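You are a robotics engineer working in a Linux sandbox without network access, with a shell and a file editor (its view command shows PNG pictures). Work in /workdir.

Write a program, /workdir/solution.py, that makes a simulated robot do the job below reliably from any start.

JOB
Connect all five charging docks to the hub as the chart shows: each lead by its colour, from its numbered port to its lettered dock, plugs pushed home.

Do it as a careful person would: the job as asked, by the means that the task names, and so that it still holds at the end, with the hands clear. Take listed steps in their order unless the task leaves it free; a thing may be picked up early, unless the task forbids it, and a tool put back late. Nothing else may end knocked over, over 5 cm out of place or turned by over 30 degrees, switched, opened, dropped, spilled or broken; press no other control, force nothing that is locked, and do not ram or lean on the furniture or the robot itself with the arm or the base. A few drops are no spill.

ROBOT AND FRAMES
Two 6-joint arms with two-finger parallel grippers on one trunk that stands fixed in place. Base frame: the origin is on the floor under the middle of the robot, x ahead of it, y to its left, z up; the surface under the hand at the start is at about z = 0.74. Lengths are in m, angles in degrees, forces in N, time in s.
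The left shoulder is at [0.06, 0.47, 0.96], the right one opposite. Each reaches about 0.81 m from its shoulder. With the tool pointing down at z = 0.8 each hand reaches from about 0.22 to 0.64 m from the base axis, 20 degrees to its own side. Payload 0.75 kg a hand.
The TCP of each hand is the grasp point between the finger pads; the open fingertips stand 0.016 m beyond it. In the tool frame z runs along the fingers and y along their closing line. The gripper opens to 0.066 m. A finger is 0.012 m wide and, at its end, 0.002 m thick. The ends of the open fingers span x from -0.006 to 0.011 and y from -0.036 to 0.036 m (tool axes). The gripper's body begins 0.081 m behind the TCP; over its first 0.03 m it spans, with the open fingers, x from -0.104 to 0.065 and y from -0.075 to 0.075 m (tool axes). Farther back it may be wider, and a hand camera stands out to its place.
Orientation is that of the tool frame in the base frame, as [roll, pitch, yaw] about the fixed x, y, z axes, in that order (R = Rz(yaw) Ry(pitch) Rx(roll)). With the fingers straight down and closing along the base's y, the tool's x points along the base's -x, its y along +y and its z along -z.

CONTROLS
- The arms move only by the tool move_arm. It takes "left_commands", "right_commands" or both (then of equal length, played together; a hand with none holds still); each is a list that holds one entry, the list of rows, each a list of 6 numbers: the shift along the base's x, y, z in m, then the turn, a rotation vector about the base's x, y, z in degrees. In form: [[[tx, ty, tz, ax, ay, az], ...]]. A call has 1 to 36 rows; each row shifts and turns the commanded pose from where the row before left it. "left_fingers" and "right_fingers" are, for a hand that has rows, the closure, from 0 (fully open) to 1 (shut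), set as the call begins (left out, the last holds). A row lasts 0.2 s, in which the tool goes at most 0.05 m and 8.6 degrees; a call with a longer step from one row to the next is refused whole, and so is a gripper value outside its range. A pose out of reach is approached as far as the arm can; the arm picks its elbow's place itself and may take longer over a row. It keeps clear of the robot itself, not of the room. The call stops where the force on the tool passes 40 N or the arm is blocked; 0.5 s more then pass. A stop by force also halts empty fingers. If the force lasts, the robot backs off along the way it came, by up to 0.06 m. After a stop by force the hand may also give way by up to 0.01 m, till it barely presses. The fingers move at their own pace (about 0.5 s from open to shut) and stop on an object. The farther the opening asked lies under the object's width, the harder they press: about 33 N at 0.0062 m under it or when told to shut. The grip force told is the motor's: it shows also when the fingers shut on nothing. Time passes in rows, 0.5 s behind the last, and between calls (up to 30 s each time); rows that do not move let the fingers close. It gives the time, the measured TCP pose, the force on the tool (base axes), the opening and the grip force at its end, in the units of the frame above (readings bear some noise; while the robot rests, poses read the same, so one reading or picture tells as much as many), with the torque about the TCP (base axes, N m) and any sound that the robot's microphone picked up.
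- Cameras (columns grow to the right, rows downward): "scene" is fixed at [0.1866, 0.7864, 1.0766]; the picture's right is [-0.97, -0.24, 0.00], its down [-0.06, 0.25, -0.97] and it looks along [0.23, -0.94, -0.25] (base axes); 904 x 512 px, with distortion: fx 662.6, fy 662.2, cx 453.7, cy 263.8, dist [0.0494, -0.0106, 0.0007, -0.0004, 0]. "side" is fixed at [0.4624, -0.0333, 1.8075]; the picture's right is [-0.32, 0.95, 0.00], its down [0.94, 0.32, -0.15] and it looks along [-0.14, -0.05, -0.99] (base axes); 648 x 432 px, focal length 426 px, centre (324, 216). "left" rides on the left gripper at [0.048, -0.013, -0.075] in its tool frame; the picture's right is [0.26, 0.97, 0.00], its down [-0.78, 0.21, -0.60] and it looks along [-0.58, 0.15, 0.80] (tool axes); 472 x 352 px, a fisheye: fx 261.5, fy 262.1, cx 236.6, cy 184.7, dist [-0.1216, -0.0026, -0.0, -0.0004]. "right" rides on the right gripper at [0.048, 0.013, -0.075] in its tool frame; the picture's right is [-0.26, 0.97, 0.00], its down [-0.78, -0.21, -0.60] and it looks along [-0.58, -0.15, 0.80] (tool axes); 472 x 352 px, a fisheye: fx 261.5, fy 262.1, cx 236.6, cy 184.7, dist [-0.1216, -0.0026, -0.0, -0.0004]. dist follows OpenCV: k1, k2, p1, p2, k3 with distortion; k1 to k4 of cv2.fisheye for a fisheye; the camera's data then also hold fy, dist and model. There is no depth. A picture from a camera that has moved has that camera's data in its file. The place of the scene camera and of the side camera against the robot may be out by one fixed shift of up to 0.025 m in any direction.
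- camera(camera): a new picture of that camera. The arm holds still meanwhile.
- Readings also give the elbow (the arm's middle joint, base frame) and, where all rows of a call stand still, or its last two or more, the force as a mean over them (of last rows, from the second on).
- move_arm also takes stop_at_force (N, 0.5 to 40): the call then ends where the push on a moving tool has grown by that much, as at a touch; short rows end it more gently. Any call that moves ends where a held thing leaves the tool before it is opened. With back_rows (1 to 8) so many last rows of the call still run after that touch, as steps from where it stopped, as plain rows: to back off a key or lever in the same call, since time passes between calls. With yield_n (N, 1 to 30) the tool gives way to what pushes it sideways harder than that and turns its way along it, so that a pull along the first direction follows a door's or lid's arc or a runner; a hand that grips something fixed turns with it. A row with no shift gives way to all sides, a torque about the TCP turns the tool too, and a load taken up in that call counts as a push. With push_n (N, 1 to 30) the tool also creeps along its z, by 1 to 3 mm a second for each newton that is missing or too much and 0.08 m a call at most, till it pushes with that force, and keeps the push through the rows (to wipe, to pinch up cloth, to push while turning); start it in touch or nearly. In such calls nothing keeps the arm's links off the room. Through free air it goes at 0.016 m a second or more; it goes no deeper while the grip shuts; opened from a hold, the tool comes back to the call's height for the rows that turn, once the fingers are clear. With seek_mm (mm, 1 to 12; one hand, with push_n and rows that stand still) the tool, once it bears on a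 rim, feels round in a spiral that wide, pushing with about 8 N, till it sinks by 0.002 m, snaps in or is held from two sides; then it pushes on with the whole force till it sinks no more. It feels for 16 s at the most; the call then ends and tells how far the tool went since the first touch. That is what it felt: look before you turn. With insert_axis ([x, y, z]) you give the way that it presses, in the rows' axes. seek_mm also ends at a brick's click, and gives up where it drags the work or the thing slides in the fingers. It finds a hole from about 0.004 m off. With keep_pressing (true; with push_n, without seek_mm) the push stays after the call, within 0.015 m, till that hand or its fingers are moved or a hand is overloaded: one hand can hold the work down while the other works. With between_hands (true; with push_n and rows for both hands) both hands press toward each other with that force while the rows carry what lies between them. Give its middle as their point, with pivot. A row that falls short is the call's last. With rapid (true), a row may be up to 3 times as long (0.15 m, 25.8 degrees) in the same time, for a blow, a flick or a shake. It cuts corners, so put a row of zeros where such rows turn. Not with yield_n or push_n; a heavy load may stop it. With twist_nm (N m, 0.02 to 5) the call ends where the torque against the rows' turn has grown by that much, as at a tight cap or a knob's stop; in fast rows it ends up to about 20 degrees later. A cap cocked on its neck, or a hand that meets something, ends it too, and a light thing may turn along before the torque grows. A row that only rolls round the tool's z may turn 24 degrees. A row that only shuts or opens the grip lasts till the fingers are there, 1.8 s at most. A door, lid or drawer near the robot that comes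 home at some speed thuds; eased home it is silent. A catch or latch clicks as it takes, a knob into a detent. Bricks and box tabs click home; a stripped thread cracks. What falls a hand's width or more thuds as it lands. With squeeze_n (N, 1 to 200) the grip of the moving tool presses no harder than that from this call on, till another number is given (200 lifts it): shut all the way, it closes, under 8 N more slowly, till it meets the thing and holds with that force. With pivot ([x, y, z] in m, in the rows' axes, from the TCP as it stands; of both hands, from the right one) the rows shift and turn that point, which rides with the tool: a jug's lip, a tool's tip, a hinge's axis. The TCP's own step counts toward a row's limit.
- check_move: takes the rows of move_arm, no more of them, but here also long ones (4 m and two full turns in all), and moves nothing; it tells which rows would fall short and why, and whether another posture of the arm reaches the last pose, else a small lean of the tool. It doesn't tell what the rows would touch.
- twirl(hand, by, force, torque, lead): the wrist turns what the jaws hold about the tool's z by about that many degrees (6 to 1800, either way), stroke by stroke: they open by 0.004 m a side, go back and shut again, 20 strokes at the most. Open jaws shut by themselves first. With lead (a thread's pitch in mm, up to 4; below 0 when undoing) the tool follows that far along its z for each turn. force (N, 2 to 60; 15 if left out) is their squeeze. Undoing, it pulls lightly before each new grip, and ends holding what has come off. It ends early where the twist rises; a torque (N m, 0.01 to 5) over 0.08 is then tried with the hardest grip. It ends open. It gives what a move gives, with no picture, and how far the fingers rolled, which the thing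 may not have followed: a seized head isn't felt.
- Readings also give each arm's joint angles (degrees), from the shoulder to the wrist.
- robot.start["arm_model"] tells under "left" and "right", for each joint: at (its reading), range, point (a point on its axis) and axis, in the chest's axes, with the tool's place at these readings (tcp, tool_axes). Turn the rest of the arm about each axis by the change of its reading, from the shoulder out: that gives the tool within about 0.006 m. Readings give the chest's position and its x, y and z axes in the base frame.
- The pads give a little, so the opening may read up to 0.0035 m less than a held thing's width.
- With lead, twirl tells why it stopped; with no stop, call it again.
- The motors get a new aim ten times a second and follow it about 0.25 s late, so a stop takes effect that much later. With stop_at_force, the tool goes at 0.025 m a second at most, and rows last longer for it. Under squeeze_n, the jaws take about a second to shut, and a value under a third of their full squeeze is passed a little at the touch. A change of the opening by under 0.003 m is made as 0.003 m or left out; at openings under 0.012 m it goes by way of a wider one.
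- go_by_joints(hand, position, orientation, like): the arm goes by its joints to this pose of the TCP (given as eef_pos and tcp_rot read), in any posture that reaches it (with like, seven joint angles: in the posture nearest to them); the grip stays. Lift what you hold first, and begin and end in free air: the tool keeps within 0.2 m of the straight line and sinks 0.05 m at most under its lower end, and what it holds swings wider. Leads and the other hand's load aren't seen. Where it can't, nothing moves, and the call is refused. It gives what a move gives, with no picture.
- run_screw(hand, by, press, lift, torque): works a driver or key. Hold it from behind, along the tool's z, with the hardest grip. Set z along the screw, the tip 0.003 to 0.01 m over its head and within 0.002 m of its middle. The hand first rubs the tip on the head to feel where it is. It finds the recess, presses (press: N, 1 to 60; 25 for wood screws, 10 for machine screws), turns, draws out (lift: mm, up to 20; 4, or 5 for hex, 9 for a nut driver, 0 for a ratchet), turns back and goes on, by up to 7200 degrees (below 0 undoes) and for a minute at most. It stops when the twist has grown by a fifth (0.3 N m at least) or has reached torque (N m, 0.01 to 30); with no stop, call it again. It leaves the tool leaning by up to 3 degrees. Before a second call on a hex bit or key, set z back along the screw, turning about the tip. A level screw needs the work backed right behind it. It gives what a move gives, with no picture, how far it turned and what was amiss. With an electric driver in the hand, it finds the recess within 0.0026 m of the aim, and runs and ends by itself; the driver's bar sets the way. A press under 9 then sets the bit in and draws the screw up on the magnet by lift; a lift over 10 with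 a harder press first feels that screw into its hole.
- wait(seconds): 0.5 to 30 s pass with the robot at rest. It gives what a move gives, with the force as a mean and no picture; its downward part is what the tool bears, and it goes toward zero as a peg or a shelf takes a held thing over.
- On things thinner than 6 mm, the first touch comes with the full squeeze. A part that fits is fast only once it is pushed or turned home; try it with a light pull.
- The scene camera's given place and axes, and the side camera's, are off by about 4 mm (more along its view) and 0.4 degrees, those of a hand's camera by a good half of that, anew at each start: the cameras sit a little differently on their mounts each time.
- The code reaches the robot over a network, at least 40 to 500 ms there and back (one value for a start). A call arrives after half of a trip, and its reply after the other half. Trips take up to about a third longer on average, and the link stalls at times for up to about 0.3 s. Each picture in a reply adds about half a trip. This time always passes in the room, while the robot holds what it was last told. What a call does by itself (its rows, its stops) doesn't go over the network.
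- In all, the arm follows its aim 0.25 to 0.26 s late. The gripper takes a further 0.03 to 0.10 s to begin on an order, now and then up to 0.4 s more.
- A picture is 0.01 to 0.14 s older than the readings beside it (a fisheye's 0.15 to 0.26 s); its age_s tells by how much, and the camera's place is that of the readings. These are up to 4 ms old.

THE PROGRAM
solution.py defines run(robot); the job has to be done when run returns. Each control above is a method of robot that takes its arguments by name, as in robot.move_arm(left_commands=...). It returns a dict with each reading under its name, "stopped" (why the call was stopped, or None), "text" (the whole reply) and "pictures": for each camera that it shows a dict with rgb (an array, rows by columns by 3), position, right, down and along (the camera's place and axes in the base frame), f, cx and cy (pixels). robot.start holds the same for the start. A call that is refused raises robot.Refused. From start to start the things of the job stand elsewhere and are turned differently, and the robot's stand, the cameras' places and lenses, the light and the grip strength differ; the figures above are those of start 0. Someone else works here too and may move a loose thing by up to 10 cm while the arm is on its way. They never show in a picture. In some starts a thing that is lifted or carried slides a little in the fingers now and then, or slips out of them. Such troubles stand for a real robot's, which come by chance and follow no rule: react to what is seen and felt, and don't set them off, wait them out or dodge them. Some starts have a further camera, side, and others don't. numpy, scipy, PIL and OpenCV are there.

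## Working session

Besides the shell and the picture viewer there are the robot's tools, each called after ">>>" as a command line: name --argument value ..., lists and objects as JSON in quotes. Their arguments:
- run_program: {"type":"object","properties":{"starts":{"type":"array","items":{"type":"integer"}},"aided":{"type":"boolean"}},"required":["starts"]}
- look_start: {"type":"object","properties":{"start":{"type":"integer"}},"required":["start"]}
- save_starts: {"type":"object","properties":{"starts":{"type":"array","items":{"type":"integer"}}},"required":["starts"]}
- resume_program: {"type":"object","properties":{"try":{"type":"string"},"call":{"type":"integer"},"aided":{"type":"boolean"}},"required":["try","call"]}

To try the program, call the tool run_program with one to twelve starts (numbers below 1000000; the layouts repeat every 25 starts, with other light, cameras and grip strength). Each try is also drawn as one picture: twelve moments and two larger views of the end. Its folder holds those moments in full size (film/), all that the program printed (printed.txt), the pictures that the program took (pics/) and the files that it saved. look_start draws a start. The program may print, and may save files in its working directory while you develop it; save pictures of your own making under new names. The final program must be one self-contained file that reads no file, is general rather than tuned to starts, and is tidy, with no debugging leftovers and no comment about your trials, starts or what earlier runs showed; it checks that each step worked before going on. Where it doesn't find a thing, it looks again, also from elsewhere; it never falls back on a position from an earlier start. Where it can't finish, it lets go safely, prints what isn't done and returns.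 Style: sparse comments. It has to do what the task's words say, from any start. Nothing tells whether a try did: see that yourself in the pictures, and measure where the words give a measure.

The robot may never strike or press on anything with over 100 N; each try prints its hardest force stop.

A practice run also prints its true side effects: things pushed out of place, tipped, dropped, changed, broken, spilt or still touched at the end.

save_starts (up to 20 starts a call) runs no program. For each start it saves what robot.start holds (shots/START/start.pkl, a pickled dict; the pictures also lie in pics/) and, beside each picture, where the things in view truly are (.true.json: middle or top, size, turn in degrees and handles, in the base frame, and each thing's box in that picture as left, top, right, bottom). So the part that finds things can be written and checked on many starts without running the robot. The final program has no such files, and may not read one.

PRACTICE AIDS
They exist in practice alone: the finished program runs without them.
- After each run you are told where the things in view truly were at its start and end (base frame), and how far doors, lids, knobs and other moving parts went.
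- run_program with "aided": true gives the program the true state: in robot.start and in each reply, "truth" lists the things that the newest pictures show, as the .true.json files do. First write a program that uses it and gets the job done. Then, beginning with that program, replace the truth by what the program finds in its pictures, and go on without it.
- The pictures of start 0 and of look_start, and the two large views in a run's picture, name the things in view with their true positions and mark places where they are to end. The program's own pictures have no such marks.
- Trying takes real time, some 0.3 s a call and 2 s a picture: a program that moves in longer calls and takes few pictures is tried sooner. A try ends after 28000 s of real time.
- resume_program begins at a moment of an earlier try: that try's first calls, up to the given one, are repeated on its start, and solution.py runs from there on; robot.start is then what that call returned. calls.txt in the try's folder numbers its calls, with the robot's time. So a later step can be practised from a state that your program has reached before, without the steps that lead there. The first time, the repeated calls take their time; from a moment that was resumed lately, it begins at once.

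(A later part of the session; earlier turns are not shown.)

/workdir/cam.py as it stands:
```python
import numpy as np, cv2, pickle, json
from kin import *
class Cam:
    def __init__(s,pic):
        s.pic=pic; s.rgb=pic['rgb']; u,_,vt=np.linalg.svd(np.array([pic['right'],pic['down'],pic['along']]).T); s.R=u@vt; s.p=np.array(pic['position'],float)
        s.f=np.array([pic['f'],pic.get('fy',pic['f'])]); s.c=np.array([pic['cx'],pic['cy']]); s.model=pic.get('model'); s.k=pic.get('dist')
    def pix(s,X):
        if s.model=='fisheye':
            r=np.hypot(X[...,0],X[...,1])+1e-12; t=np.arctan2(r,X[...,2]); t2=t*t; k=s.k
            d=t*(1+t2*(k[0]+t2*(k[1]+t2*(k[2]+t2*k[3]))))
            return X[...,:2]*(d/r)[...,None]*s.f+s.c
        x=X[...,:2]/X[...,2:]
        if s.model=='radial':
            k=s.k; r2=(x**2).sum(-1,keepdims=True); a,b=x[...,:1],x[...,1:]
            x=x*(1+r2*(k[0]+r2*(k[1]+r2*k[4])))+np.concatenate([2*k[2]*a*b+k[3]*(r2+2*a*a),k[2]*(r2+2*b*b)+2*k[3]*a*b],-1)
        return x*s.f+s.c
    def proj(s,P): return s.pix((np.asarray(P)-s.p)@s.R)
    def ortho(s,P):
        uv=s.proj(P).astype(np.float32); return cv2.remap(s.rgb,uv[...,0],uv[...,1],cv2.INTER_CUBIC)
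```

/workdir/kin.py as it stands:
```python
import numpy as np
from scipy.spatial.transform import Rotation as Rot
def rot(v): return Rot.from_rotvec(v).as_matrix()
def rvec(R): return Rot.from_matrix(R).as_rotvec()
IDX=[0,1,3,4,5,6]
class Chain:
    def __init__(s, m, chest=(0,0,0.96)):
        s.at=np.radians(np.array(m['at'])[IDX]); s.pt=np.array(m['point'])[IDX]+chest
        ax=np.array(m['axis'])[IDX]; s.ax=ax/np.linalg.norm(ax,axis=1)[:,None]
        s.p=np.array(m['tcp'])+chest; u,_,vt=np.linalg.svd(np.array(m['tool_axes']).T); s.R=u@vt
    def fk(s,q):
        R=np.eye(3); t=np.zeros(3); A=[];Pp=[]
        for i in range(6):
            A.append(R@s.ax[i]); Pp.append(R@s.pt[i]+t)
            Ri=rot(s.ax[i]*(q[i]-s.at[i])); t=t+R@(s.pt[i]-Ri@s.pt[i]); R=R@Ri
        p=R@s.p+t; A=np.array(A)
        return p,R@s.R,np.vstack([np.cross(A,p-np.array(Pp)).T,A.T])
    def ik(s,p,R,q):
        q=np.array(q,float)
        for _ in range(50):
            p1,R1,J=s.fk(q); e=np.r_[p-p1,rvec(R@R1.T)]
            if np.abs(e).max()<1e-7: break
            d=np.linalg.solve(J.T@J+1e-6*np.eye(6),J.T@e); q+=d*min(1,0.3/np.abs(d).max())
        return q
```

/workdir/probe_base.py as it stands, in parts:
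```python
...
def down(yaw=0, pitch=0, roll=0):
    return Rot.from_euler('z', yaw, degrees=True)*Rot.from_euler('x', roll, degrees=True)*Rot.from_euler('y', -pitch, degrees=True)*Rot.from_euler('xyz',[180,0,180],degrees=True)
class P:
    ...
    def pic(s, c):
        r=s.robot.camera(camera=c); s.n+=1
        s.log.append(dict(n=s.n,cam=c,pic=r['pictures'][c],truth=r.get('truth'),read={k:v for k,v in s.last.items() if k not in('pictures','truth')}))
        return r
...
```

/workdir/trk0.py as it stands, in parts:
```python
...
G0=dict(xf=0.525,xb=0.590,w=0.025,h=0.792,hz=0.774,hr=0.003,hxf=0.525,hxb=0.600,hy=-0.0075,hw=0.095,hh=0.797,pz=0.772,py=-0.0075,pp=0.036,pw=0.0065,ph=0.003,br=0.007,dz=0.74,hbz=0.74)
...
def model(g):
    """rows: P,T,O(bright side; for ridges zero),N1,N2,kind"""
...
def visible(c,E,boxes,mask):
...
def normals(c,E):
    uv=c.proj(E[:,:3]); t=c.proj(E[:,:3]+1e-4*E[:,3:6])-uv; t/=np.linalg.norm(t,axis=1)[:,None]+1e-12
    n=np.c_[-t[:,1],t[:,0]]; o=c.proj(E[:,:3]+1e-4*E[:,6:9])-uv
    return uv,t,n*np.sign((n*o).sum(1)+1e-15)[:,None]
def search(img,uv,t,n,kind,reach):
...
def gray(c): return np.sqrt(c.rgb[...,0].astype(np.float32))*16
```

View /workdir/v/b.png

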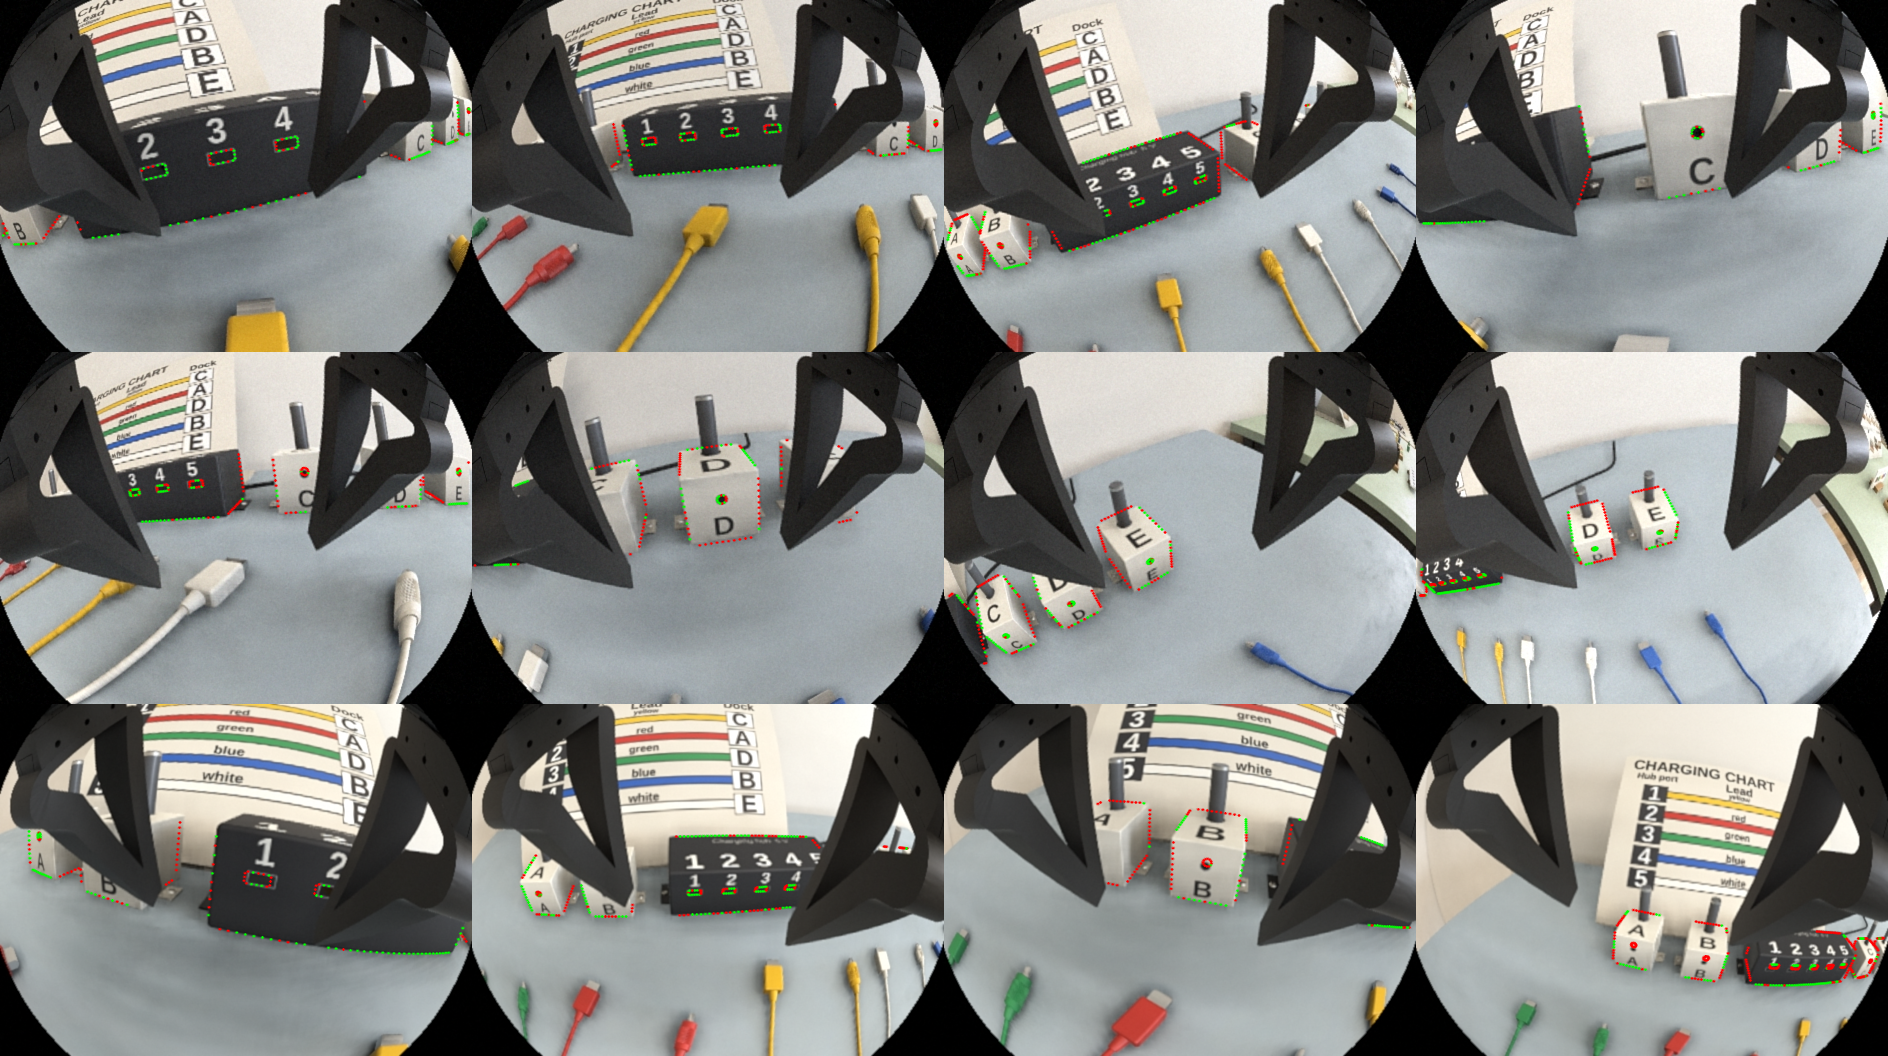

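```bash
cd /workdir; cat > b2.py <<'EOF'
from trk0 import *
np.set_printoptions(precision=1,suppress=True,linewidth=200)
L=pickle.load(open('runs/004_start0/log.pkl','rb'))['log']
poses,_=pickle.load(open('poses004.pkl','rb'))
masks={}
for h in ('left','right'):
    m=np.percentile([l['pic']['rgb'].max(2) for l in L if l['cam']==h],99,axis=0)>150
    m=cv2.morphologyEx(m.astype(np.uint8),cv2.MORPH_OPEN,np.ones((5,5))); masks[h]=cv2.erode(m,np.ones((7,7)),borderValue=0)>0
g=dict(G0); keys=[k for k in g if k not in('xf','br','dz')]
C=[Cam(l['pic']) for l in L]; pri=[(c.R.copy(),c.p+[0,0.05,0]) for c in C]; imgs=[gray(c) for c in C]
for i,(c,p) in enumerate(zip(C,poses)):
    c.R,c.p=p
    if i in (4,6,8,26,27,33,28,29):
        off={'right':([-0.004,0,-0.002],[0.6,-0.5,0]),'left':([0,0,-0.004],[1.8,-1.5,-0.5])}[L[i]['cam']]
        c.p=pri[i][1]+off[0]; c.R=rot(np.radians(off[1]))@pri[i][0]
for it,reach in enumerate([5,4,4,3,3,3,2,2,2,2,1.5,1.5,1.5,1.5]):
    E,B=model(g); dE=[(model({**g,k:g[k]+1e-5})[0][:,:3]-E[:,:3])/1e-5 for k in keys]; dE=np.stack(dE,-1)
    N=len(keys)+6*len(C); H=np.zeros((N,N)); b=np.zeros(N); tot=0; ss=0
    for i,c in enumerate(C):
        v=visible(c,E,B,masks[L[i]['cam']]); e=E[v]; uv,t,n=normals(c,e); off,st=search(imgs[i],uv,t,n,e[:,15],reach)
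        X=(e[:,:3]-c.p)@c.R; r=-off; w=np.clip(st/4,0,1)**2/(1+(r/(0.4*reach))**2)**2
        gg=np.stack([((c.pix(X+1e-5*d)-uv)*n).sum(1)/1e-5 for d in np.eye(3)],1)@c.R.T
        J=np.c_[np.einsum('ni,nik->nk',gg,dE[v]),-gg,np.cross(gg,e[:,:3]-c.p)]; ix=np.r_[np.arange(len(keys)),len(keys)+6*i+np.arange(6)]
        H[np.ix_(ix,ix)]+=J.T@(J*w[:,None]); b[ix]+=J.T@(w*r); tot+=w.sum(); ss+=(w*r*r).sum()
        pw=np.array([1/0.008**2]*3+[1/0.04**2]*3); j=ix[-6:]; H[j,j]+=pw; b[j]+=pw*np.r_[c.p-pri[i][1],rvec(c.R@pri[i][0].T)]
    H[np.arange(len(keys)),np.arange(len(keys))]+=1e4
    d=-np.linalg.solve(H,b)*1.3
    for k,x in zip(keys,d): g[k]+=x
    for i,c in enumerate(C):
        x=d[len(keys)+6*i:][:6]; c.p=c.p+x[:3]; c.R=rot(x[3:])@c.R
print(tot,np.sqrt(ss/tot),{k:round(float(v),4) for k,v in g.items()})
for i,c in enumerate(C):
    h=L[i]['cam']; r=L[i]['read']; dR=c.R@pri[i][0].T; tcp=np.array(r[h+'_eef_pos'])+[0,0.05,0]
    print(i,h,np.array(r[h+'_joint angles'])[IDX],'tcp err',(c.p+dR@(tcp-pri[i][1])-tcp)*1000,np.degrees(rvec(dR)))
pickle.dump(([(c.R,c.p) for c in C],masks,g),open('poses004b.pkl','wb'))
def ortho(P,nrm):
    S=0;W=1e-9
    for i,c in enumerate(C):
        uv=c.proj(P).astype(np.float32); d=c.p-P; D=np.linalg.norm(d,axis=-1); cs=np.clip((d@nrm)/D,0,1)
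        w=cv2.remap(cv2.erode(masks[L[i]['cam']].astype(np.float32),np.ones((5,5))),uv[...,0],uv[...,1],1)*(cs**2/D**2)**2*(-d@c.R[:,2]/D>0.6)
        S=S+c.ortho(P)*w[...,None];W=W+w
    return (S/W[...,None]).astype(np.uint8)
Z,Y=np.meshgrid(np.arange(0.805,0.735,-0.0002),np.arange(0.29,-0.39,-0.0002),indexing='ij'); F=ortho(np.stack([Y*0+g['xf'],Y,Z],-1),np.array([-1,0,0]))
X,Y=np.meshgrid(np.arange(0.605,0.515,-0.0002),np.arange(0.29,-0.39,-0.0002),indexing='ij'); T=ortho(np.stack([X,Y,np.where(abs(Y)<0.115,g['hh'],g['h'])],-1),np.array([0,0,1]))
im=np.vstack([T,F])[...,::-1]; cv2.imwrite('v/b.png',np.vstack([im[:,:1700],im[:,1700:3400]]))
EOF
python3 b2.py
```

```text
3022.8505986875844 0.1719465506353066 {'xf': 0.525, 'xb': 0.5883, 'w': 0.0257, 'h': 0.7902, 'hz': 0.7726, 'hr': 0.0029, 'hxf': 0.5257, 'hxb': 0.5998, 'hy': -0.0048, 'hw': 0.0972, 'hh': 0.7951, 'pz': 0.7721, 'py': -0.0048, 'pp': 0.0361, 'pw': 0.0069, 'ph': 0.0031, 'br': 0.007, 'dz': 0.74, 'hbz': 0.7398}
0 right [ 53.2  49.9  73.6 -42.9  42.6  81.8] tcp err [-5.4  2.7 -2.1] [ 0.5 -0.2 -0.2]
1 right [ 52.4  46.5  68.  -19.2  56.3  61.2] tcp err [-5.   2.6  0.3] [ 0.6  0.4 -0.1]
2 right [ 58.3  37.2  97.4 -51.7  27.2  81. ] tcp err [-6.7  0.6 -1.7] [ 0.6 -0.   0.2]
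3 right [ 59.   35.9  75.3 -24.5  63.2  80.8] tcp err [-3.8  4.7  0.4] [ 0.5  0.2 -0.1]
4 right [ 47.8  42.7  93.9 -63.   26.9  93. ] tcp err [-3.4  2.  -2.1] [ 0.4  0.5 -0.6]
5 right [ 46.5  36.5  91.9 -22.6  36.9  55.1] tcp err [-4.3  2.4 -0.1] [ 0.4  0.3 -0.2]
6 right [ 51.7  31.6 115.3 -93.4  15.3 112.9] tcp err [-6.   0.8 -3. ] [ 0.5 -0.2 -0.1]
7 right [ 54.2  26.3  93.8 -26.2  54.2  80.1] tcp err [-3.6  3.5  0.9] [ 0.5  0.3 -0.1]
8 right [ 40.1  35.6 108.8 -82.9  19.8 108.3] tcp err [-5.9  1.5 -1. ] [0.7 0.2 0. ]
9 right [ 39.   28.1 106.7 -23.4  28.3  50.2] tcp err [-4.8  1.8  1. ] [ 0.6  0.5 -0. ]
10 right [  42.8   25.2  128.7 -134.8   13.8  147.2] tcp err [-5.1  0.4 -1.6] [ 0.4  0.6 -0.4]
11 right [ 47.1  16.4 109.4 -27.7  46.4  77.2] tcp err [-2.2  3.   1.3] [0.6 0.6 0. ]
12 right [  27.2   30.1  121.7 -122.5   14.5  138.2] tcp err [-5.5  2.1 -0.7] [ 0.5  0.5 -0.2]
13 right [ 26.1  21.  119.2 -18.   20.2  34.1] tcp err [-3.9  2.1  1.3] [ 0.5  0.3 -0.2]
14 right [ 26.1  19.  129.8 -56.6   4.8  65.6] tcp err [-4.4  2.   0.2] [ 0.7  0.3 -0.6]
15 right [ 30.1  12.1 109.9 -15.6  51.8  62.2] tcp err [-1.1  3.6  1.9] [ 0.4  0.3 -0.2]
16 right [ 16.   26.9 115.7 -42.6  13.   57.5] tcp err [-3.4  3.   0.8] [ 0.3  0.8 -0.2]
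17 right [ 15.8  21.2 110.2  -8.1  36.6  23.1] tcp err [-2.5  1.7  1. ] [ 0.5  0.1 -0.1]
18 right [ 15.1  14.2 134.1  16.9   4.1 -19.1] tcp err [-3.3 -0.1  1.2] [0.2 0.2 0.5]
19 right [ 20.    6.3 114.9 -13.3  51.   50.4] tcp err [-1.1  3.4  1.8] [ 0.4  0.  -0.1]
20 right [ 23.1  -2.2 108.   -3.   72.4  27.3] tcp err [1.1 2.  2.6] [ 0.6  0.4 -0.2]
21 left [ 55.1  53.9  64.5 -39.6  46.6  78.3] tcp err [ 3.7  2.  -1.4] [ 1.8 -0.5 -0.1]
22 left [ 55.1  48.4  64.  -19.1  58.7  63.6] tcp err [ 2.8  3.6 -2.2] [ 2.1  0.  -0.4]
23 left [ 64.6  50.3  67.5 -39.9  63.8 102.3] tcp err [3.3 2.1 0.2] [ 1.6 -1.3 -0.1]
24 left [ 57.3  35.   73.8 -13.3  56.9  42.5] tcp err [ 4.9  2.6 -0.4] [ 2.1  0.5 -0.2]
25 left [ 49.4  42.4  86.5 -47.1  35.2  84.1] tcp err [ 4.4  1.3 -1. ] [ 2.1 -0.3 -0.1]
26 left [ 49.4  35.8  86.6 -20.3  46.9  61.8] tcp err [ 3.4  3.1 -2.1] [ 2.   0.2 -0.7]
27 left [ 60.4  38.4  91.2 -45.6  53.  109.1] tcp err [4.5 1.  0.3] [ 1.7 -1.3 -0.1]
28 left [ 51.5  22.9  93.8 -12.9  47.9  38.4] tcp err [ 4.9  3.2 -1.3] [ 2.   0.4 -0.5]
29 left [ 40.3  32.7 106.4 -62.1  23.7  93.9] tcp err [ 5.5  0.7 -0.7] [ 2.  -0.6 -0.5]
30 left [ 40.3  24.5 106.5 -21.   36.3  56.2] tcp err [ 3.2  2.5 -2.5] [ 2.1  0.2 -0.7]
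31 left [ 53.   27.1 113.3 -56.1  41.7 116.6] tcp err [5.  0.4 0.9] [ 1.8 -1.2 -0.3]
32 left [ 41.5  10.4 112.2  -9.6  40.   27.4] tcp err [ 3.2  3.4 -3.6] [ 1.8  0.4 -0.9]
33 left [ 57.7   7.9 107.5 -32.   52.3  74.3] tcp err [6.8 4.  1.3] [ 1.8  0.  -0.3]
```

View /workdir/v/b.png

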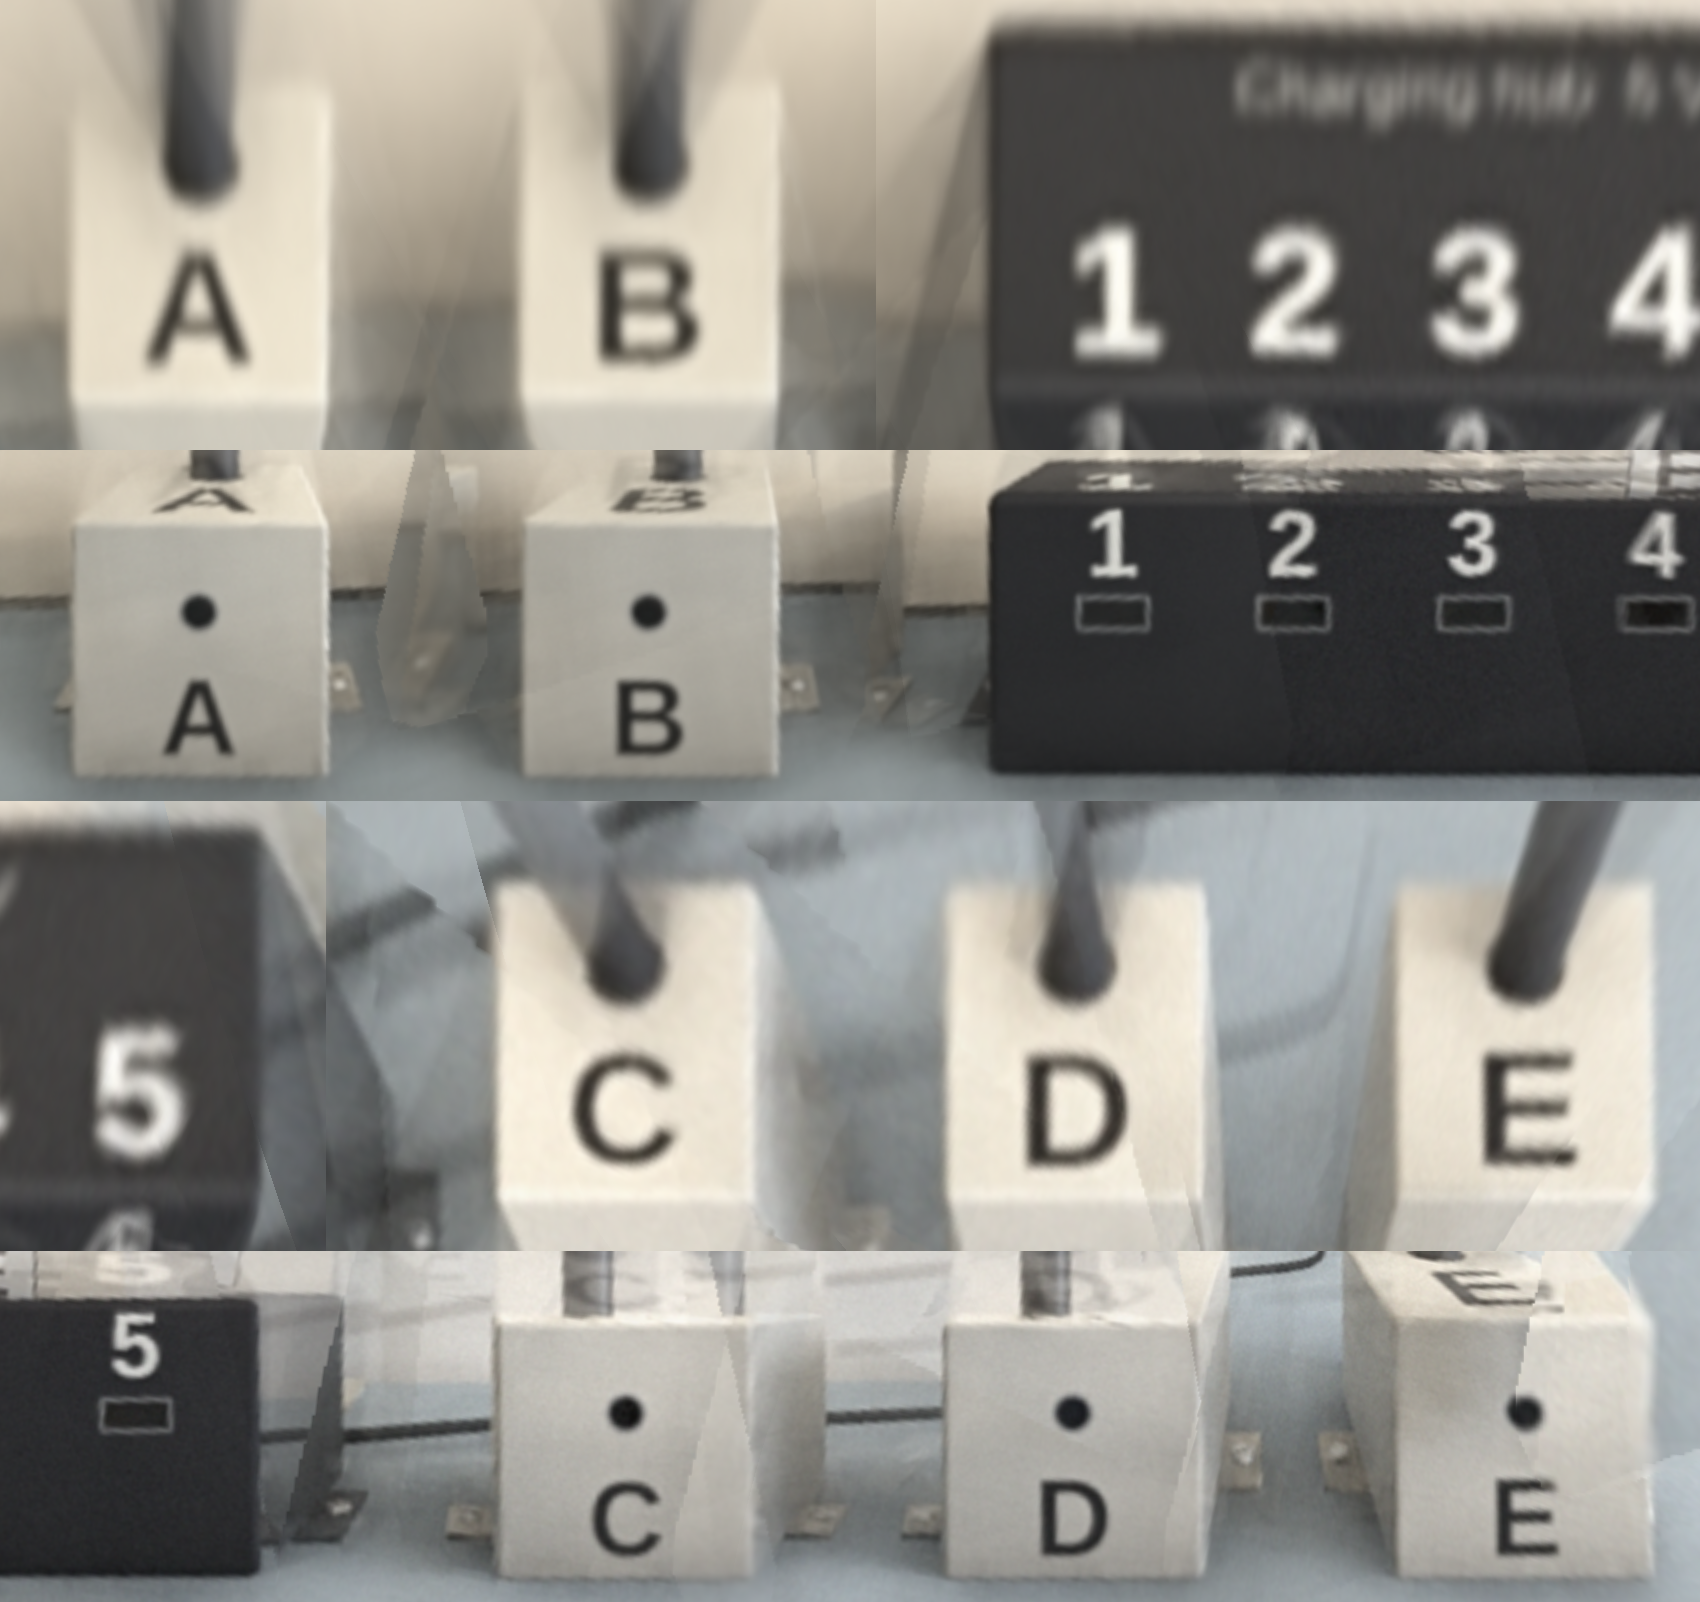

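```bash
cd /workdir; cat kin.py probe_base.py > solution.py; cat >> solution.py <<'EOF'
class Q(P):
    def __init__(s,robot):
        super().__init__(robot); s.ch={h:Chain(robot.start['arm_model'][h]) for h in ('left','right')}; s.moves=[]
        s.width=np.radians([0.42,0.8,0.45,0.25,0.25,0.25])
        s.bias={h:np.zeros(6) for h in s.ch}
    def meas(s,h):
        r=s.last; return np.array(r[h+'_eef_pos']),Rot.from_euler('xyz',r[h+'_tcp_rot'],degrees=True).as_matrix(),np.radians(np.array(r[h+'_joint angles'])[IDX])
    def go(s,h,*a,**k):
        r=super().go(h,*a,**k); s.moves.append(dict(h=h,n=s.n,cp=s.cmd[h][0],cR=s.cmd[h][1].as_matrix(),read={k:v for k,v in r.items() if k not in('pictures','truth')}))
        if 'commanded pose is now' in r['text']:
            p,R,q=s.meas(h); s.cmd[h]=[p,Rot.from_matrix(R)]
        return r
    def fine(s,h,p,R,n=3,**k):
        c=s.ch[h]; R=R.as_matrix()
        for i in range(n):
            pm,Rm,q=s.meas(h); q=c.ik(pm,Rm,q); qt=c.ik(np.array(p),R,q); d=qt-q
            sg=np.clip(d/np.radians(0.05),-1,1)
            pc,Rc,_=c.fk(qt-s.bias[h]+sg*s.width); s.go(h,pc,Rot.from_matrix(Rc),quiet=True,hold=1,**k)
            pm,Rm,q2=s.meas(h); q2=c.ik(pm,Rm,q2); qc=qt-s.bias[h]+sg*s.width; mv=np.abs(q2-q)>np.radians(0.1)
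            b=q2-qc+np.sign(q2-q)*s.width
            s.bias[h]=np.where(mv,b,np.clip(s.bias[h]+0.5*(q2-qt),q2-qc-s.width,q2-qc+s.width))
            print(s.n,h[0],'fine',np.round((pm-p)*1000,1),np.degrees(rvec(Rm@R.T)).round(1),'dq',np.degrees(d).round(2),'bias',np.degrees(s.bias[h]).round(2))
    def save(s): pickle.dump(dict(log=s.log,moves=s.moves,arm=s.robot.start.get('arm_model')),open('log.pkl','wb'))
def run(robot):
    np.set_printoptions(suppress=True,linewidth=200)
    p=Q(robot)
    for h,y in (('right',-0.3),('left',0.45)):
        p.go(h,[0.45,y,1.0],down(0,50) if h=='right' else down(20,50))
        for f in (0,0.3,0.55,0.75,0.85,1.0):
            p.go(h,p.cmd[h][0],fingers=f,hold=3); p.pic(h)
        p.go(h,p.cmd[h][0],fingers=0.5,hold=1)
    h='right'; off=np.array([-0.005,0.001,-0.002])
    def grasp(c,yaw,back=0.0,z=0.7585):
        R=down(yaw,35); u=np.array([np.cos(np.radians(yaw)),np.sin(np.radians(yaw)),0])
        g=np.array([c[0],c[1],z])-u*(0.009+back)-off
        p.fine(h,g+[0,0,0.04],R,2,fingers=0.5); p.pic(h)
        p.fine(h,g+[0,0,0.01],R,2); p.pic(h)
        p.fine(h,g,R,3); p.pic(h)
        p.go(h,p.cmd[h][0],fingers=1.0,hold=4); p.pic(h)
        p.fine(h,g+[0,0,0.04],R,1); r=p.pic(h); return g,R
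    g,R=grasp([0.43,-0.044],-13)
    for x in (0.46,0.48):
        p.fine(h,np.array([x,-0.055,0.785])-off,down(0,35),3); p.pic(h)
    p.pic('scene')
    p.fine(h,g+[0,0,0.03],R,1); p.fine(h,g+[0,0,0.002],R,2); p.go(h,p.cmd[h][0],fingers=0.5,hold=2); p.fine(h,g+[0,0,0.05],R,1)
    g,R=grasp([0.387,-0.271],-15)
    for x in (0.46,0.48):
        p.fine(h,np.array([x,-0.315,0.785])-off,down(0,35),3); p.pic(h)
    p.save()
EOF
```

```text
(no output)
```

>>> run_program --starts '[0]' --aided true

```text
start 0: the program ran to its end; ended at 80 s after 78 calls; force stops 0; side effects: dw white barrel is still touched; picture: runs/005_start0/film.png
truly, at the start (base frame, m): red lead middle [0.288, 0.118, 0.742]; red flat plug middle [0.413, 0.122, 0.745], turned -109.0 degrees; red round plug middle [0.383, 0.037, 0.746], turned -109.0 degrees; blue lead middle [0.261, -0.404, 0.742]; blue flat plug middle [0.369, -0.341, 0.745], turned -81.0 degrees; blue round plug middle [0.384, -0.43, 0.746], turned -81.0 degrees; yellow lead middle [0.306, -0.061, 0.742]; yellow flat plug middle [0.43, -0.044, 0.745], turned -103.0 degrees; yellow round plug middle [0.409, -0.132, 0.746], turned -104.0 degrees; green lead middle [0.273, 0.232, 0.742]; green flat plug middle [0.386, 0.288, 0.745], turned -85.0 degrees; green round plug middle [0.394, 0.198, 0.746], turned -85.0 degrees; white lead middle [0.285, -0.197, 0.742]; white flat plug middle [0.41, -0.184, 0.745], turned -105.0 degrees; white round plug middle [0.387, -0.271, 0.746], turned -105.0 degrees; docked battery middle [0.572, -0.225, 0.805], turned -90.0 degrees
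truly, at the end (base frame, m): red lead middle [0.288, 0.118, 0.742]; red flat plug middle [0.413, 0.122, 0.745], turned -109.0 degrees; red round plug middle [0.383, 0.037, 0.746], turned -109.0 degrees; blue lead middle [0.261, -0.404, 0.742]; blue flat plug middle [0.369, -0.341, 0.745], turned -81.0 degrees; blue round plug middle [0.384, -0.43, 0.746], turned -81.0 degrees; yellow lead middle [0.306, -0.056, 0.742]; yellow flat plug middle [0.426, -0.044, 0.745], turned -104.0 degrees; yellow round plug middle [0.409, -0.132, 0.746], turned -105.0 degrees; green lead middle [0.273, 0.232, 0.742]; green flat plug middle [0.386, 0.288, 0.745], turned -85.0 degrees; green round plug middle [0.394, 0.198, 0.746], turned -85.0 degrees; white lead middle [0.343, -0.276, 0.749]; white flat plug middle [0.412, -0.184, 0.745], turned -82.0 degrees; white round plug middle [0.49, -0.314, 0.775], turned -91.0 degrees; docked battery middle [0.572, -0.315, 0.805], turned -90.0 degrees
  3.2  1.2] [-0.5 -0.7  1. ] dq [ 7.78  0.09 -0.6  -0.45 11.84 16.67] bias [ 0.62  0.68  0.92 -1.58 -0.2   0.71]
53 r fine [ 3.2 -2.8 -0.6] [ 0.3  0.4 -0.7] dq [-0.64  3.26 -0.46 -0.42 -2.24  2.25] bias [ 0.07  0.7   0.81 -1.06 -0.27  0.56]
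54 r fine [-3.6 -0.1 -1. ] [-0.4  0.1 -0.1] dq [ 0.55 -0.03  0.1  -0.52  0.07  0.15] bias [ 0.45  0.71  1.01 -1.04  0.17  0.82]
55 r [ 0.4244 -0.0373  0.7741] err [ -2.6  -6.3 -13.1] [-1.4  0.5 -0.2] F [-1.6, -2.4, -0.3] w 0.0329 0.1 
56 r fine [-0.9 -2.8 -1.7] [-0.1  0.2 -0.1] dq [-0.37 -5.48  0.19  1.95  3.18 -4.32] bias [ 0.35  0.47  1.78 -1.01 -0.11  1.01]
57 r fine [5.  5.2 9.6] [ 1.  -1.3 -0.1] dq [-13.29 -26.3   55.1  -28.15 -23.77  27.  ] bias [ 0.48 -0.58  1.14 -1.08  0.26  1.12]
58 r fine [-1.6 -1.1 -4.4] [-0.2  0.4 -0.2] dq [-0.13  1.04  0.65  0.07 -0.36 -0.11] bias [ 0.54  0.09  1.21 -1.24  0.19  2.17]
60 r fine [ 1.5 -0.5  1.4] [-0.4 -0.1  0.7] dq [-0.05  4.92 -0.3  -8.03 -1.49  9.12] bias [ 0.34 -0.09  1.2  -1.48  0.23  1.3 ]
61 r fine [-0.8  0.6 -0.3] [ 0.3  0.  -0.3] dq [ 0.19  0.18  0.01  0.23 -0.04  0.87] bias [ 0.47 -0.07  1.2  -1.29  0.22  1.67]
63 r fine [ 1.2  1.3 -0.6] [-0.2  0.   0.1] dq [-0.13  1.9  -0.22 -2.94 -0.3   2.85] bias [ 0.5   0.21  0.74 -0.88  0.32  1.08]
64 r fine [0.4 0.6 3.3] [ 0.4 -0.2  0.1] dq [-0.02 -0.29  0.46 -0.41 -0.1   0.59] bias [ 0.47 -0.44  0.96 -0.88  0.18  0.98]
65 r fine [ 0.1 -1.1 -1.2] [-0.7 -0.2 -0. ] dq [ 0.05  0.65 -0.21 -0.    0.14  0.1 ] bias [ 0.64 -0.04  0.87 -1.37  0.81  1.18]
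67 r [ 0.3868 -0.2663  0.7563] err [-3.5 -3.   3.2] [-0.4 -0.7  0.1] F [-2.1, -2.3, 3.4] w 0.0106 32.8 
69 r fine [0.9 0.4 1. ] [ 0.7  0.1 -0.5] dq [ -0.43  -7.97   0.62  11.41   1.09 -13.71] bias [ 0.36 -0.26  0.74 -0.79  0.45  1.11]
71 r fine [-0.2 -0.7 -3.3] [0.2 0.3 0. ] dq [-19.02   4.29  -3.34 -26.1  -16.87  -4.48] bias [ 0.13  0.22  0.72 -1.96  0.1   2.24]
72 r fine [0.5 0.3 3.4] [ 0.1 -0.1  0.1] dq [ 0.24 -0.48  0.02  1.17  0.35 -1.14] bias [ 0.1  -0.33  0.71 -0.45  0.01  0.62]
73 r fine [-0.9 -1.1 -3.4] [-0.2 -0.1  0.1] dq [ 0.03  0.55  0.02 -1.51  0.09  1.63] bias [ 0.09  0.17  1.26 -3.43  0.2   3.51]
75 r fine [1.4 0.6 1.5] [0.5 0.3 0.1] dq [ -1.53   1.38  -4.35   9.6   -1.06 -11.13] bias [-0.24 -0.02  0.91 -1.1  -0.5   1.03]
76 r fine [-0.9  0.4  0.8] [-0.3 -0.3  0.3] dq [ 0.33  0.18  0.35 -2.32  0.7   2.48] bias [ 0.01 -0.18  1.2  -2.3  -0.16  2.  ]
77 r fine [0.9 1.2 0.1] [ 0.3 -0.   0. ] dq [-0.25  0.16 -0.28  1.19 -0.34 -0.98] bias [-0.03 -0.1   0.99 -2.23 -0.44  2.04]
```

```bash
cd /workdir; python3 -c "
import cv2,numpy as np,glob,pickle
L=pickle.load(open('runs/005_start0/log.pkl','rb'))['log']
L=[l for l in L if l['cam']!='scene']
for i,l in enumerate(L):
    h=l['cam']; r=l['read']; print(i,l['n'],h,r[h+'_eef_pos'],r[h+'_width'],[(t['centre'],t['yaw'],t['tilt']) for t in l['truth'] if t['name']==('yellow flat plug' if i<19 else 'white round plug') and i>11])
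ims=[l['pic']['rgb'][::-1,::-1,::-1].copy() for l in L]
ims=[cv2.resize(ims[i][40:330,70:400],None,fx=1.45,fy=1.45,interpolation=cv2.INTER_CUBIC) for i in (12,14,15,16,17,18,19,21,22,23,24,25)]
cv2.imwrite(f'v/b.png',np.vstack([np.hstack(ims[i:i+4]) for i in range(0,12,4)]))
"; sed -n 17,42p runs/005_start0/printed.txt | cut -c1-150
```

```text
0 3 right [0.4484, -0.298, 1.0027] 0.066 []
1 5 right [0.4484, -0.298, 1.0022] 0.046 []
2 7 right [0.4484, -0.2975, 1.0008] 0.0299 []
3 9 right [0.4482, -0.2984, 1.0004] 0.017 []
4 11 right [0.4487, -0.2984, 1.0008] 0.0099 []
5 13 right [0.4482, -0.2988, 1.0] 0.0 []
6 17 left [0.4504, 0.4488, 1.006] 0.066 []
7 19 left [0.4501, 0.4493, 1.0054] 0.046 []
8 21 left [0.4501, 0.449, 1.0051] 0.0299 []
9 23 left [0.4497, 0.4497, 1.0049] 0.0161 []
10 25 left [0.4495, 0.4493, 1.0045] 0.0099 []
11 27 left [0.4494, 0.4491, 1.0043] 0.0 []
12 31 right [0.4299, -0.0441, 0.8018] 0.0329 [([0.43, -0.044, 0.745], -103.0, 90)]
13 34 right [0.4259, -0.0452, 0.7698] 0.0329 [([0.43, -0.044, 0.745], -103.0, 90)]
14 38 right [0.4257, -0.0431, 0.7609] 0.0329 [([0.43, -0.044, 0.745], -103.0, 90)]
15 40 right [0.4257, -0.0427, 0.7609] 0.0159 [([0.43, -0.044, 0.745], -103.0, 90)]
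16 42 right [0.4277, -0.0445, 0.7987] 0.0159 [([0.432, -0.045, 0.783], -103.0, 90)]
17 46 right [0.4673, -0.0565, 0.7877] 0.0159 [([0.472, -0.055, 0.773], -90.0, 90)]
18 50 right [0.486, -0.0584, 0.7878] 0.0159 [([0.49, -0.057, 0.773], -91.0, 89)]
19 59 right [0.3817, -0.2708, 0.7961] 0.0329 [([0.387, -0.271, 0.746], -105.0, 90)]
20 62 right [0.3825, -0.2691, 0.7702] 0.0329 [([0.387, -0.271, 0.746], -105.0, 90)]
21 66 right [0.3834, -0.2708, 0.7593] 0.0327 [([0.387, -0.271, 0.746], -105.0, 90)]
22 68 right [0.3833, -0.2693, 0.7595] 0.0106 [([0.387, -0.27, 0.747], -106.0, 92)]
23 70 right [0.3842, -0.2693, 0.8015] 0.0106 [([0.388, -0.269, 0.789], -106.0, 91)]
24 74 right [0.4641, -0.3171, 0.7836] 0.0106 [([0.468, -0.316, 0.771], -91.0, 92)]
25 78 right [0.4859, -0.3148, 0.7871] 0.0106 [([0.49, -0.314, 0.775], -91.0, 92)]
29 r fine [-4.  -2.9 -8.2] [-0.9 -0.1 -0.1] dq [ 24.89  54.61 -51.19  16.18  24.41  19.16] bias [ 0.41  0.61  0.74 -0.81  0.07  1.13]
30 r fine [ 3.7 -1.1  1.3] [0.1 0.2 0.4] dq [-0.41 -0.61 -0.74  0.81 -0.07 -1.13] bias [-0.09  0.44  0.7  -0.55 -0.35  0.21]
32 r fine [-2.4  1.9 -1.9] [-0.2 -0.4  0.2] dq [ 0.5   3.59 -0.19 -1.77 -1.94  3.54] bias [ 0.37  0.8   0.57 -1.09 -0.16  0.79]
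33 r fine [-0.3 -2.2 -0.7] [ 0.1  0.3 -0.3] dq [-0.46 -0.36  0.14  0.54 -0.19 -0.58] bias [ 0.2   0.57  1.09 -0.86 -0.39  1.  ]
35 r fine [-1.3  0.6  0.6] [-0.3 -0.   0.4] dq [ 0.17  1.45 -0.74 -0.74 -0.5   0.63] bias [ 0.39  0.51  1.12 -0.93 -0.18  0.7 ]
36 r fine [ 1.1 -0.5  0.3] [ 0.3  0.  -0.1] dq [-0.2   0.06 -0.03  0.07 -0.2   0.3 ] bias [ 0.22  0.4   1.18 -0.86 -0.43  0.76]
37 r fine [-0.5 -0.1  0.4] [-0.3 -0.  -0.3] dq [ 0.18  0.11 -0.12 -0.07  0.25 -0.06] bias [ 0.34  0.57  0.78 -0.75  0.27  0.76]
39 r [ 0.4271 -0.037   0.7638] err [-1.4 -5.7 -2.9] [-0.7 -0.1 -0.3] F [-3.1, -3.3, 1.4] w 0.0159 33.1 
41 r fine [ 1.5 -1.5 -1.8] [-0.1  0.1  0.2] dq [-0.17 -4.85  0.91  2.02  2.35 -3.23] bias [ 0.08  0.6   1.06 -0.81 -0.2   0.5 ]
43 r fine [ 1.9 -0.3  0.3] [ 0.3 -0.3  0.2] dq [ -5.44  -0.92   4.57  -2.46 -13.14 -11.41] bias [-0.13  0.51  1.33 -1.32 -0.86  0.79]
44 r fine [-3.6  1.7 -0.2] [-0.1  0.2 -0.3] dq [ 0.21  0.1  -0.27  0.51  0.67 -0.29] bias [ 0.31  0.53  1.24 -1.03 -0.33  1.07]
45 r fine [ 2.3 -0.5  0.7] [ 0.1 -0.2  0.1] dq [-0.44 -0.02  0.09 -0.29 -0.53 -0.28] bias [ 0.1   0.54  1.13 -1.23 -0.51  1.  ]
47 r fine [ 0.3 -1.  -1.8] [ 0.2  0.5 -0.4] dq [-1.6   2.01 -4.05  1.96  0.7  -3.7 ] bias [-0.1   0.71  0.95 -0.5  -0.46  0.71]
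48 r fine [-1.2  2.9  0.1] [-0.2 -0.5  0.8] dq [ 0.2  -0.18  0.18 -0.73 -0.05  0.29] bias [ 0.25  0.79  1.   -1.29 -0.74  0.9 ]
49 r fine [ 1.  -2.4  0.8] [ 0.   0.4 -0.6] dq [-0.35 -0.08 -0.05  0.79  0.28 -0.19] bias [-0.02  0.67  0.85 -0.59 -0.32  0.55]
52 r fine [-2.7  3.2  1.2] [-0.5 -0.7  1. ] dq [ 7.78  0.09 -0.6  -0.45 11.84 16.67] bias [ 0.62  0.68  0.92 -1.58 -0.2   0.71]
53 r fine [ 3.2 -2.8 -0.6] [ 0.3  0.4 -0.7] dq [-0.64  3.26 -0.46 -0.42 -2.24  2.25] bias [ 0.07  0.7   0.81 -1.06 -0.27  0.56]
54 r fine [-3.6 -0.1 -1. ] [-0.4  0.1 -0.1] dq [ 0.55 -0.03  0.1  -0.52  0.07  0.15] bias [ 0.45  0.71  1.01 -1.04  0.17  0.82]
55 r [ 0.4244 -0.0373  0.7741] err [ -2.6  -6.3 -13.1] [-1.4  0.5 -0.2] F [-1.6, -2.4, -0.3] w 0.0329 0.1 
56 r fine [-0.9 -2.8 -1.7] [-0.1  0.2 -0.1] dq [-0.37 -5.48  0.19  1.95  3.18 -4.32] bias [ 0.35  0.47  1.78 -1.01 -0.11  1.01]
57 r fine [5.  5.2 9.6] [ 1.  -1.3 -0.1] dq [-13.29 -26.3   55.1  -28.15 -23.77  27.  ] bias [ 0.48 -0.58  1.14 -1.08  0.26  1.12]
58 r fine [-1.6 -1.1 -4.4] [-0.2  0.4 -0.2] dq [-0.13  1.04  0.65  0.07 -0.36 -0.11] bias [ 0.54  0.09  1.21 -1.24  0.19  2.17]
60 r fine [ 1.5 -0.5  1.4] [-0.4 -0.1  0.7] dq [-0.05  4.92 -0.3  -8.03 -1.49  9.12] bias [ 0.34 -0.09  1.2  -1.48  0.23  1.3 ]
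61 r fine [-0.8  0.6 -0.3] [ 0.3  0.  -0.3] dq [ 0.19  0.18  0.01  0.23 -0.04  0.87] bias [ 0.47 -0.07  1.2  -1.29  0.22  1.67]
63 r fine [ 1.2  1.3 -0.6] [-0.2  0.   0.1] dq [-0.13  1.9  -0.22 -2.94 -0.3   2.85] bias [ 0.5   0.21  0.74 -0.88  0.32  1.08]
64 r fine [0.4 0.6 3.3] [ 0.4 -0.2  0.1] dq [-0.02 -0.29  0.46 -0.41 -0.1   0.59] bias [ 0.47 -0.44  0.96 -0.88  0.18  0.98]
```

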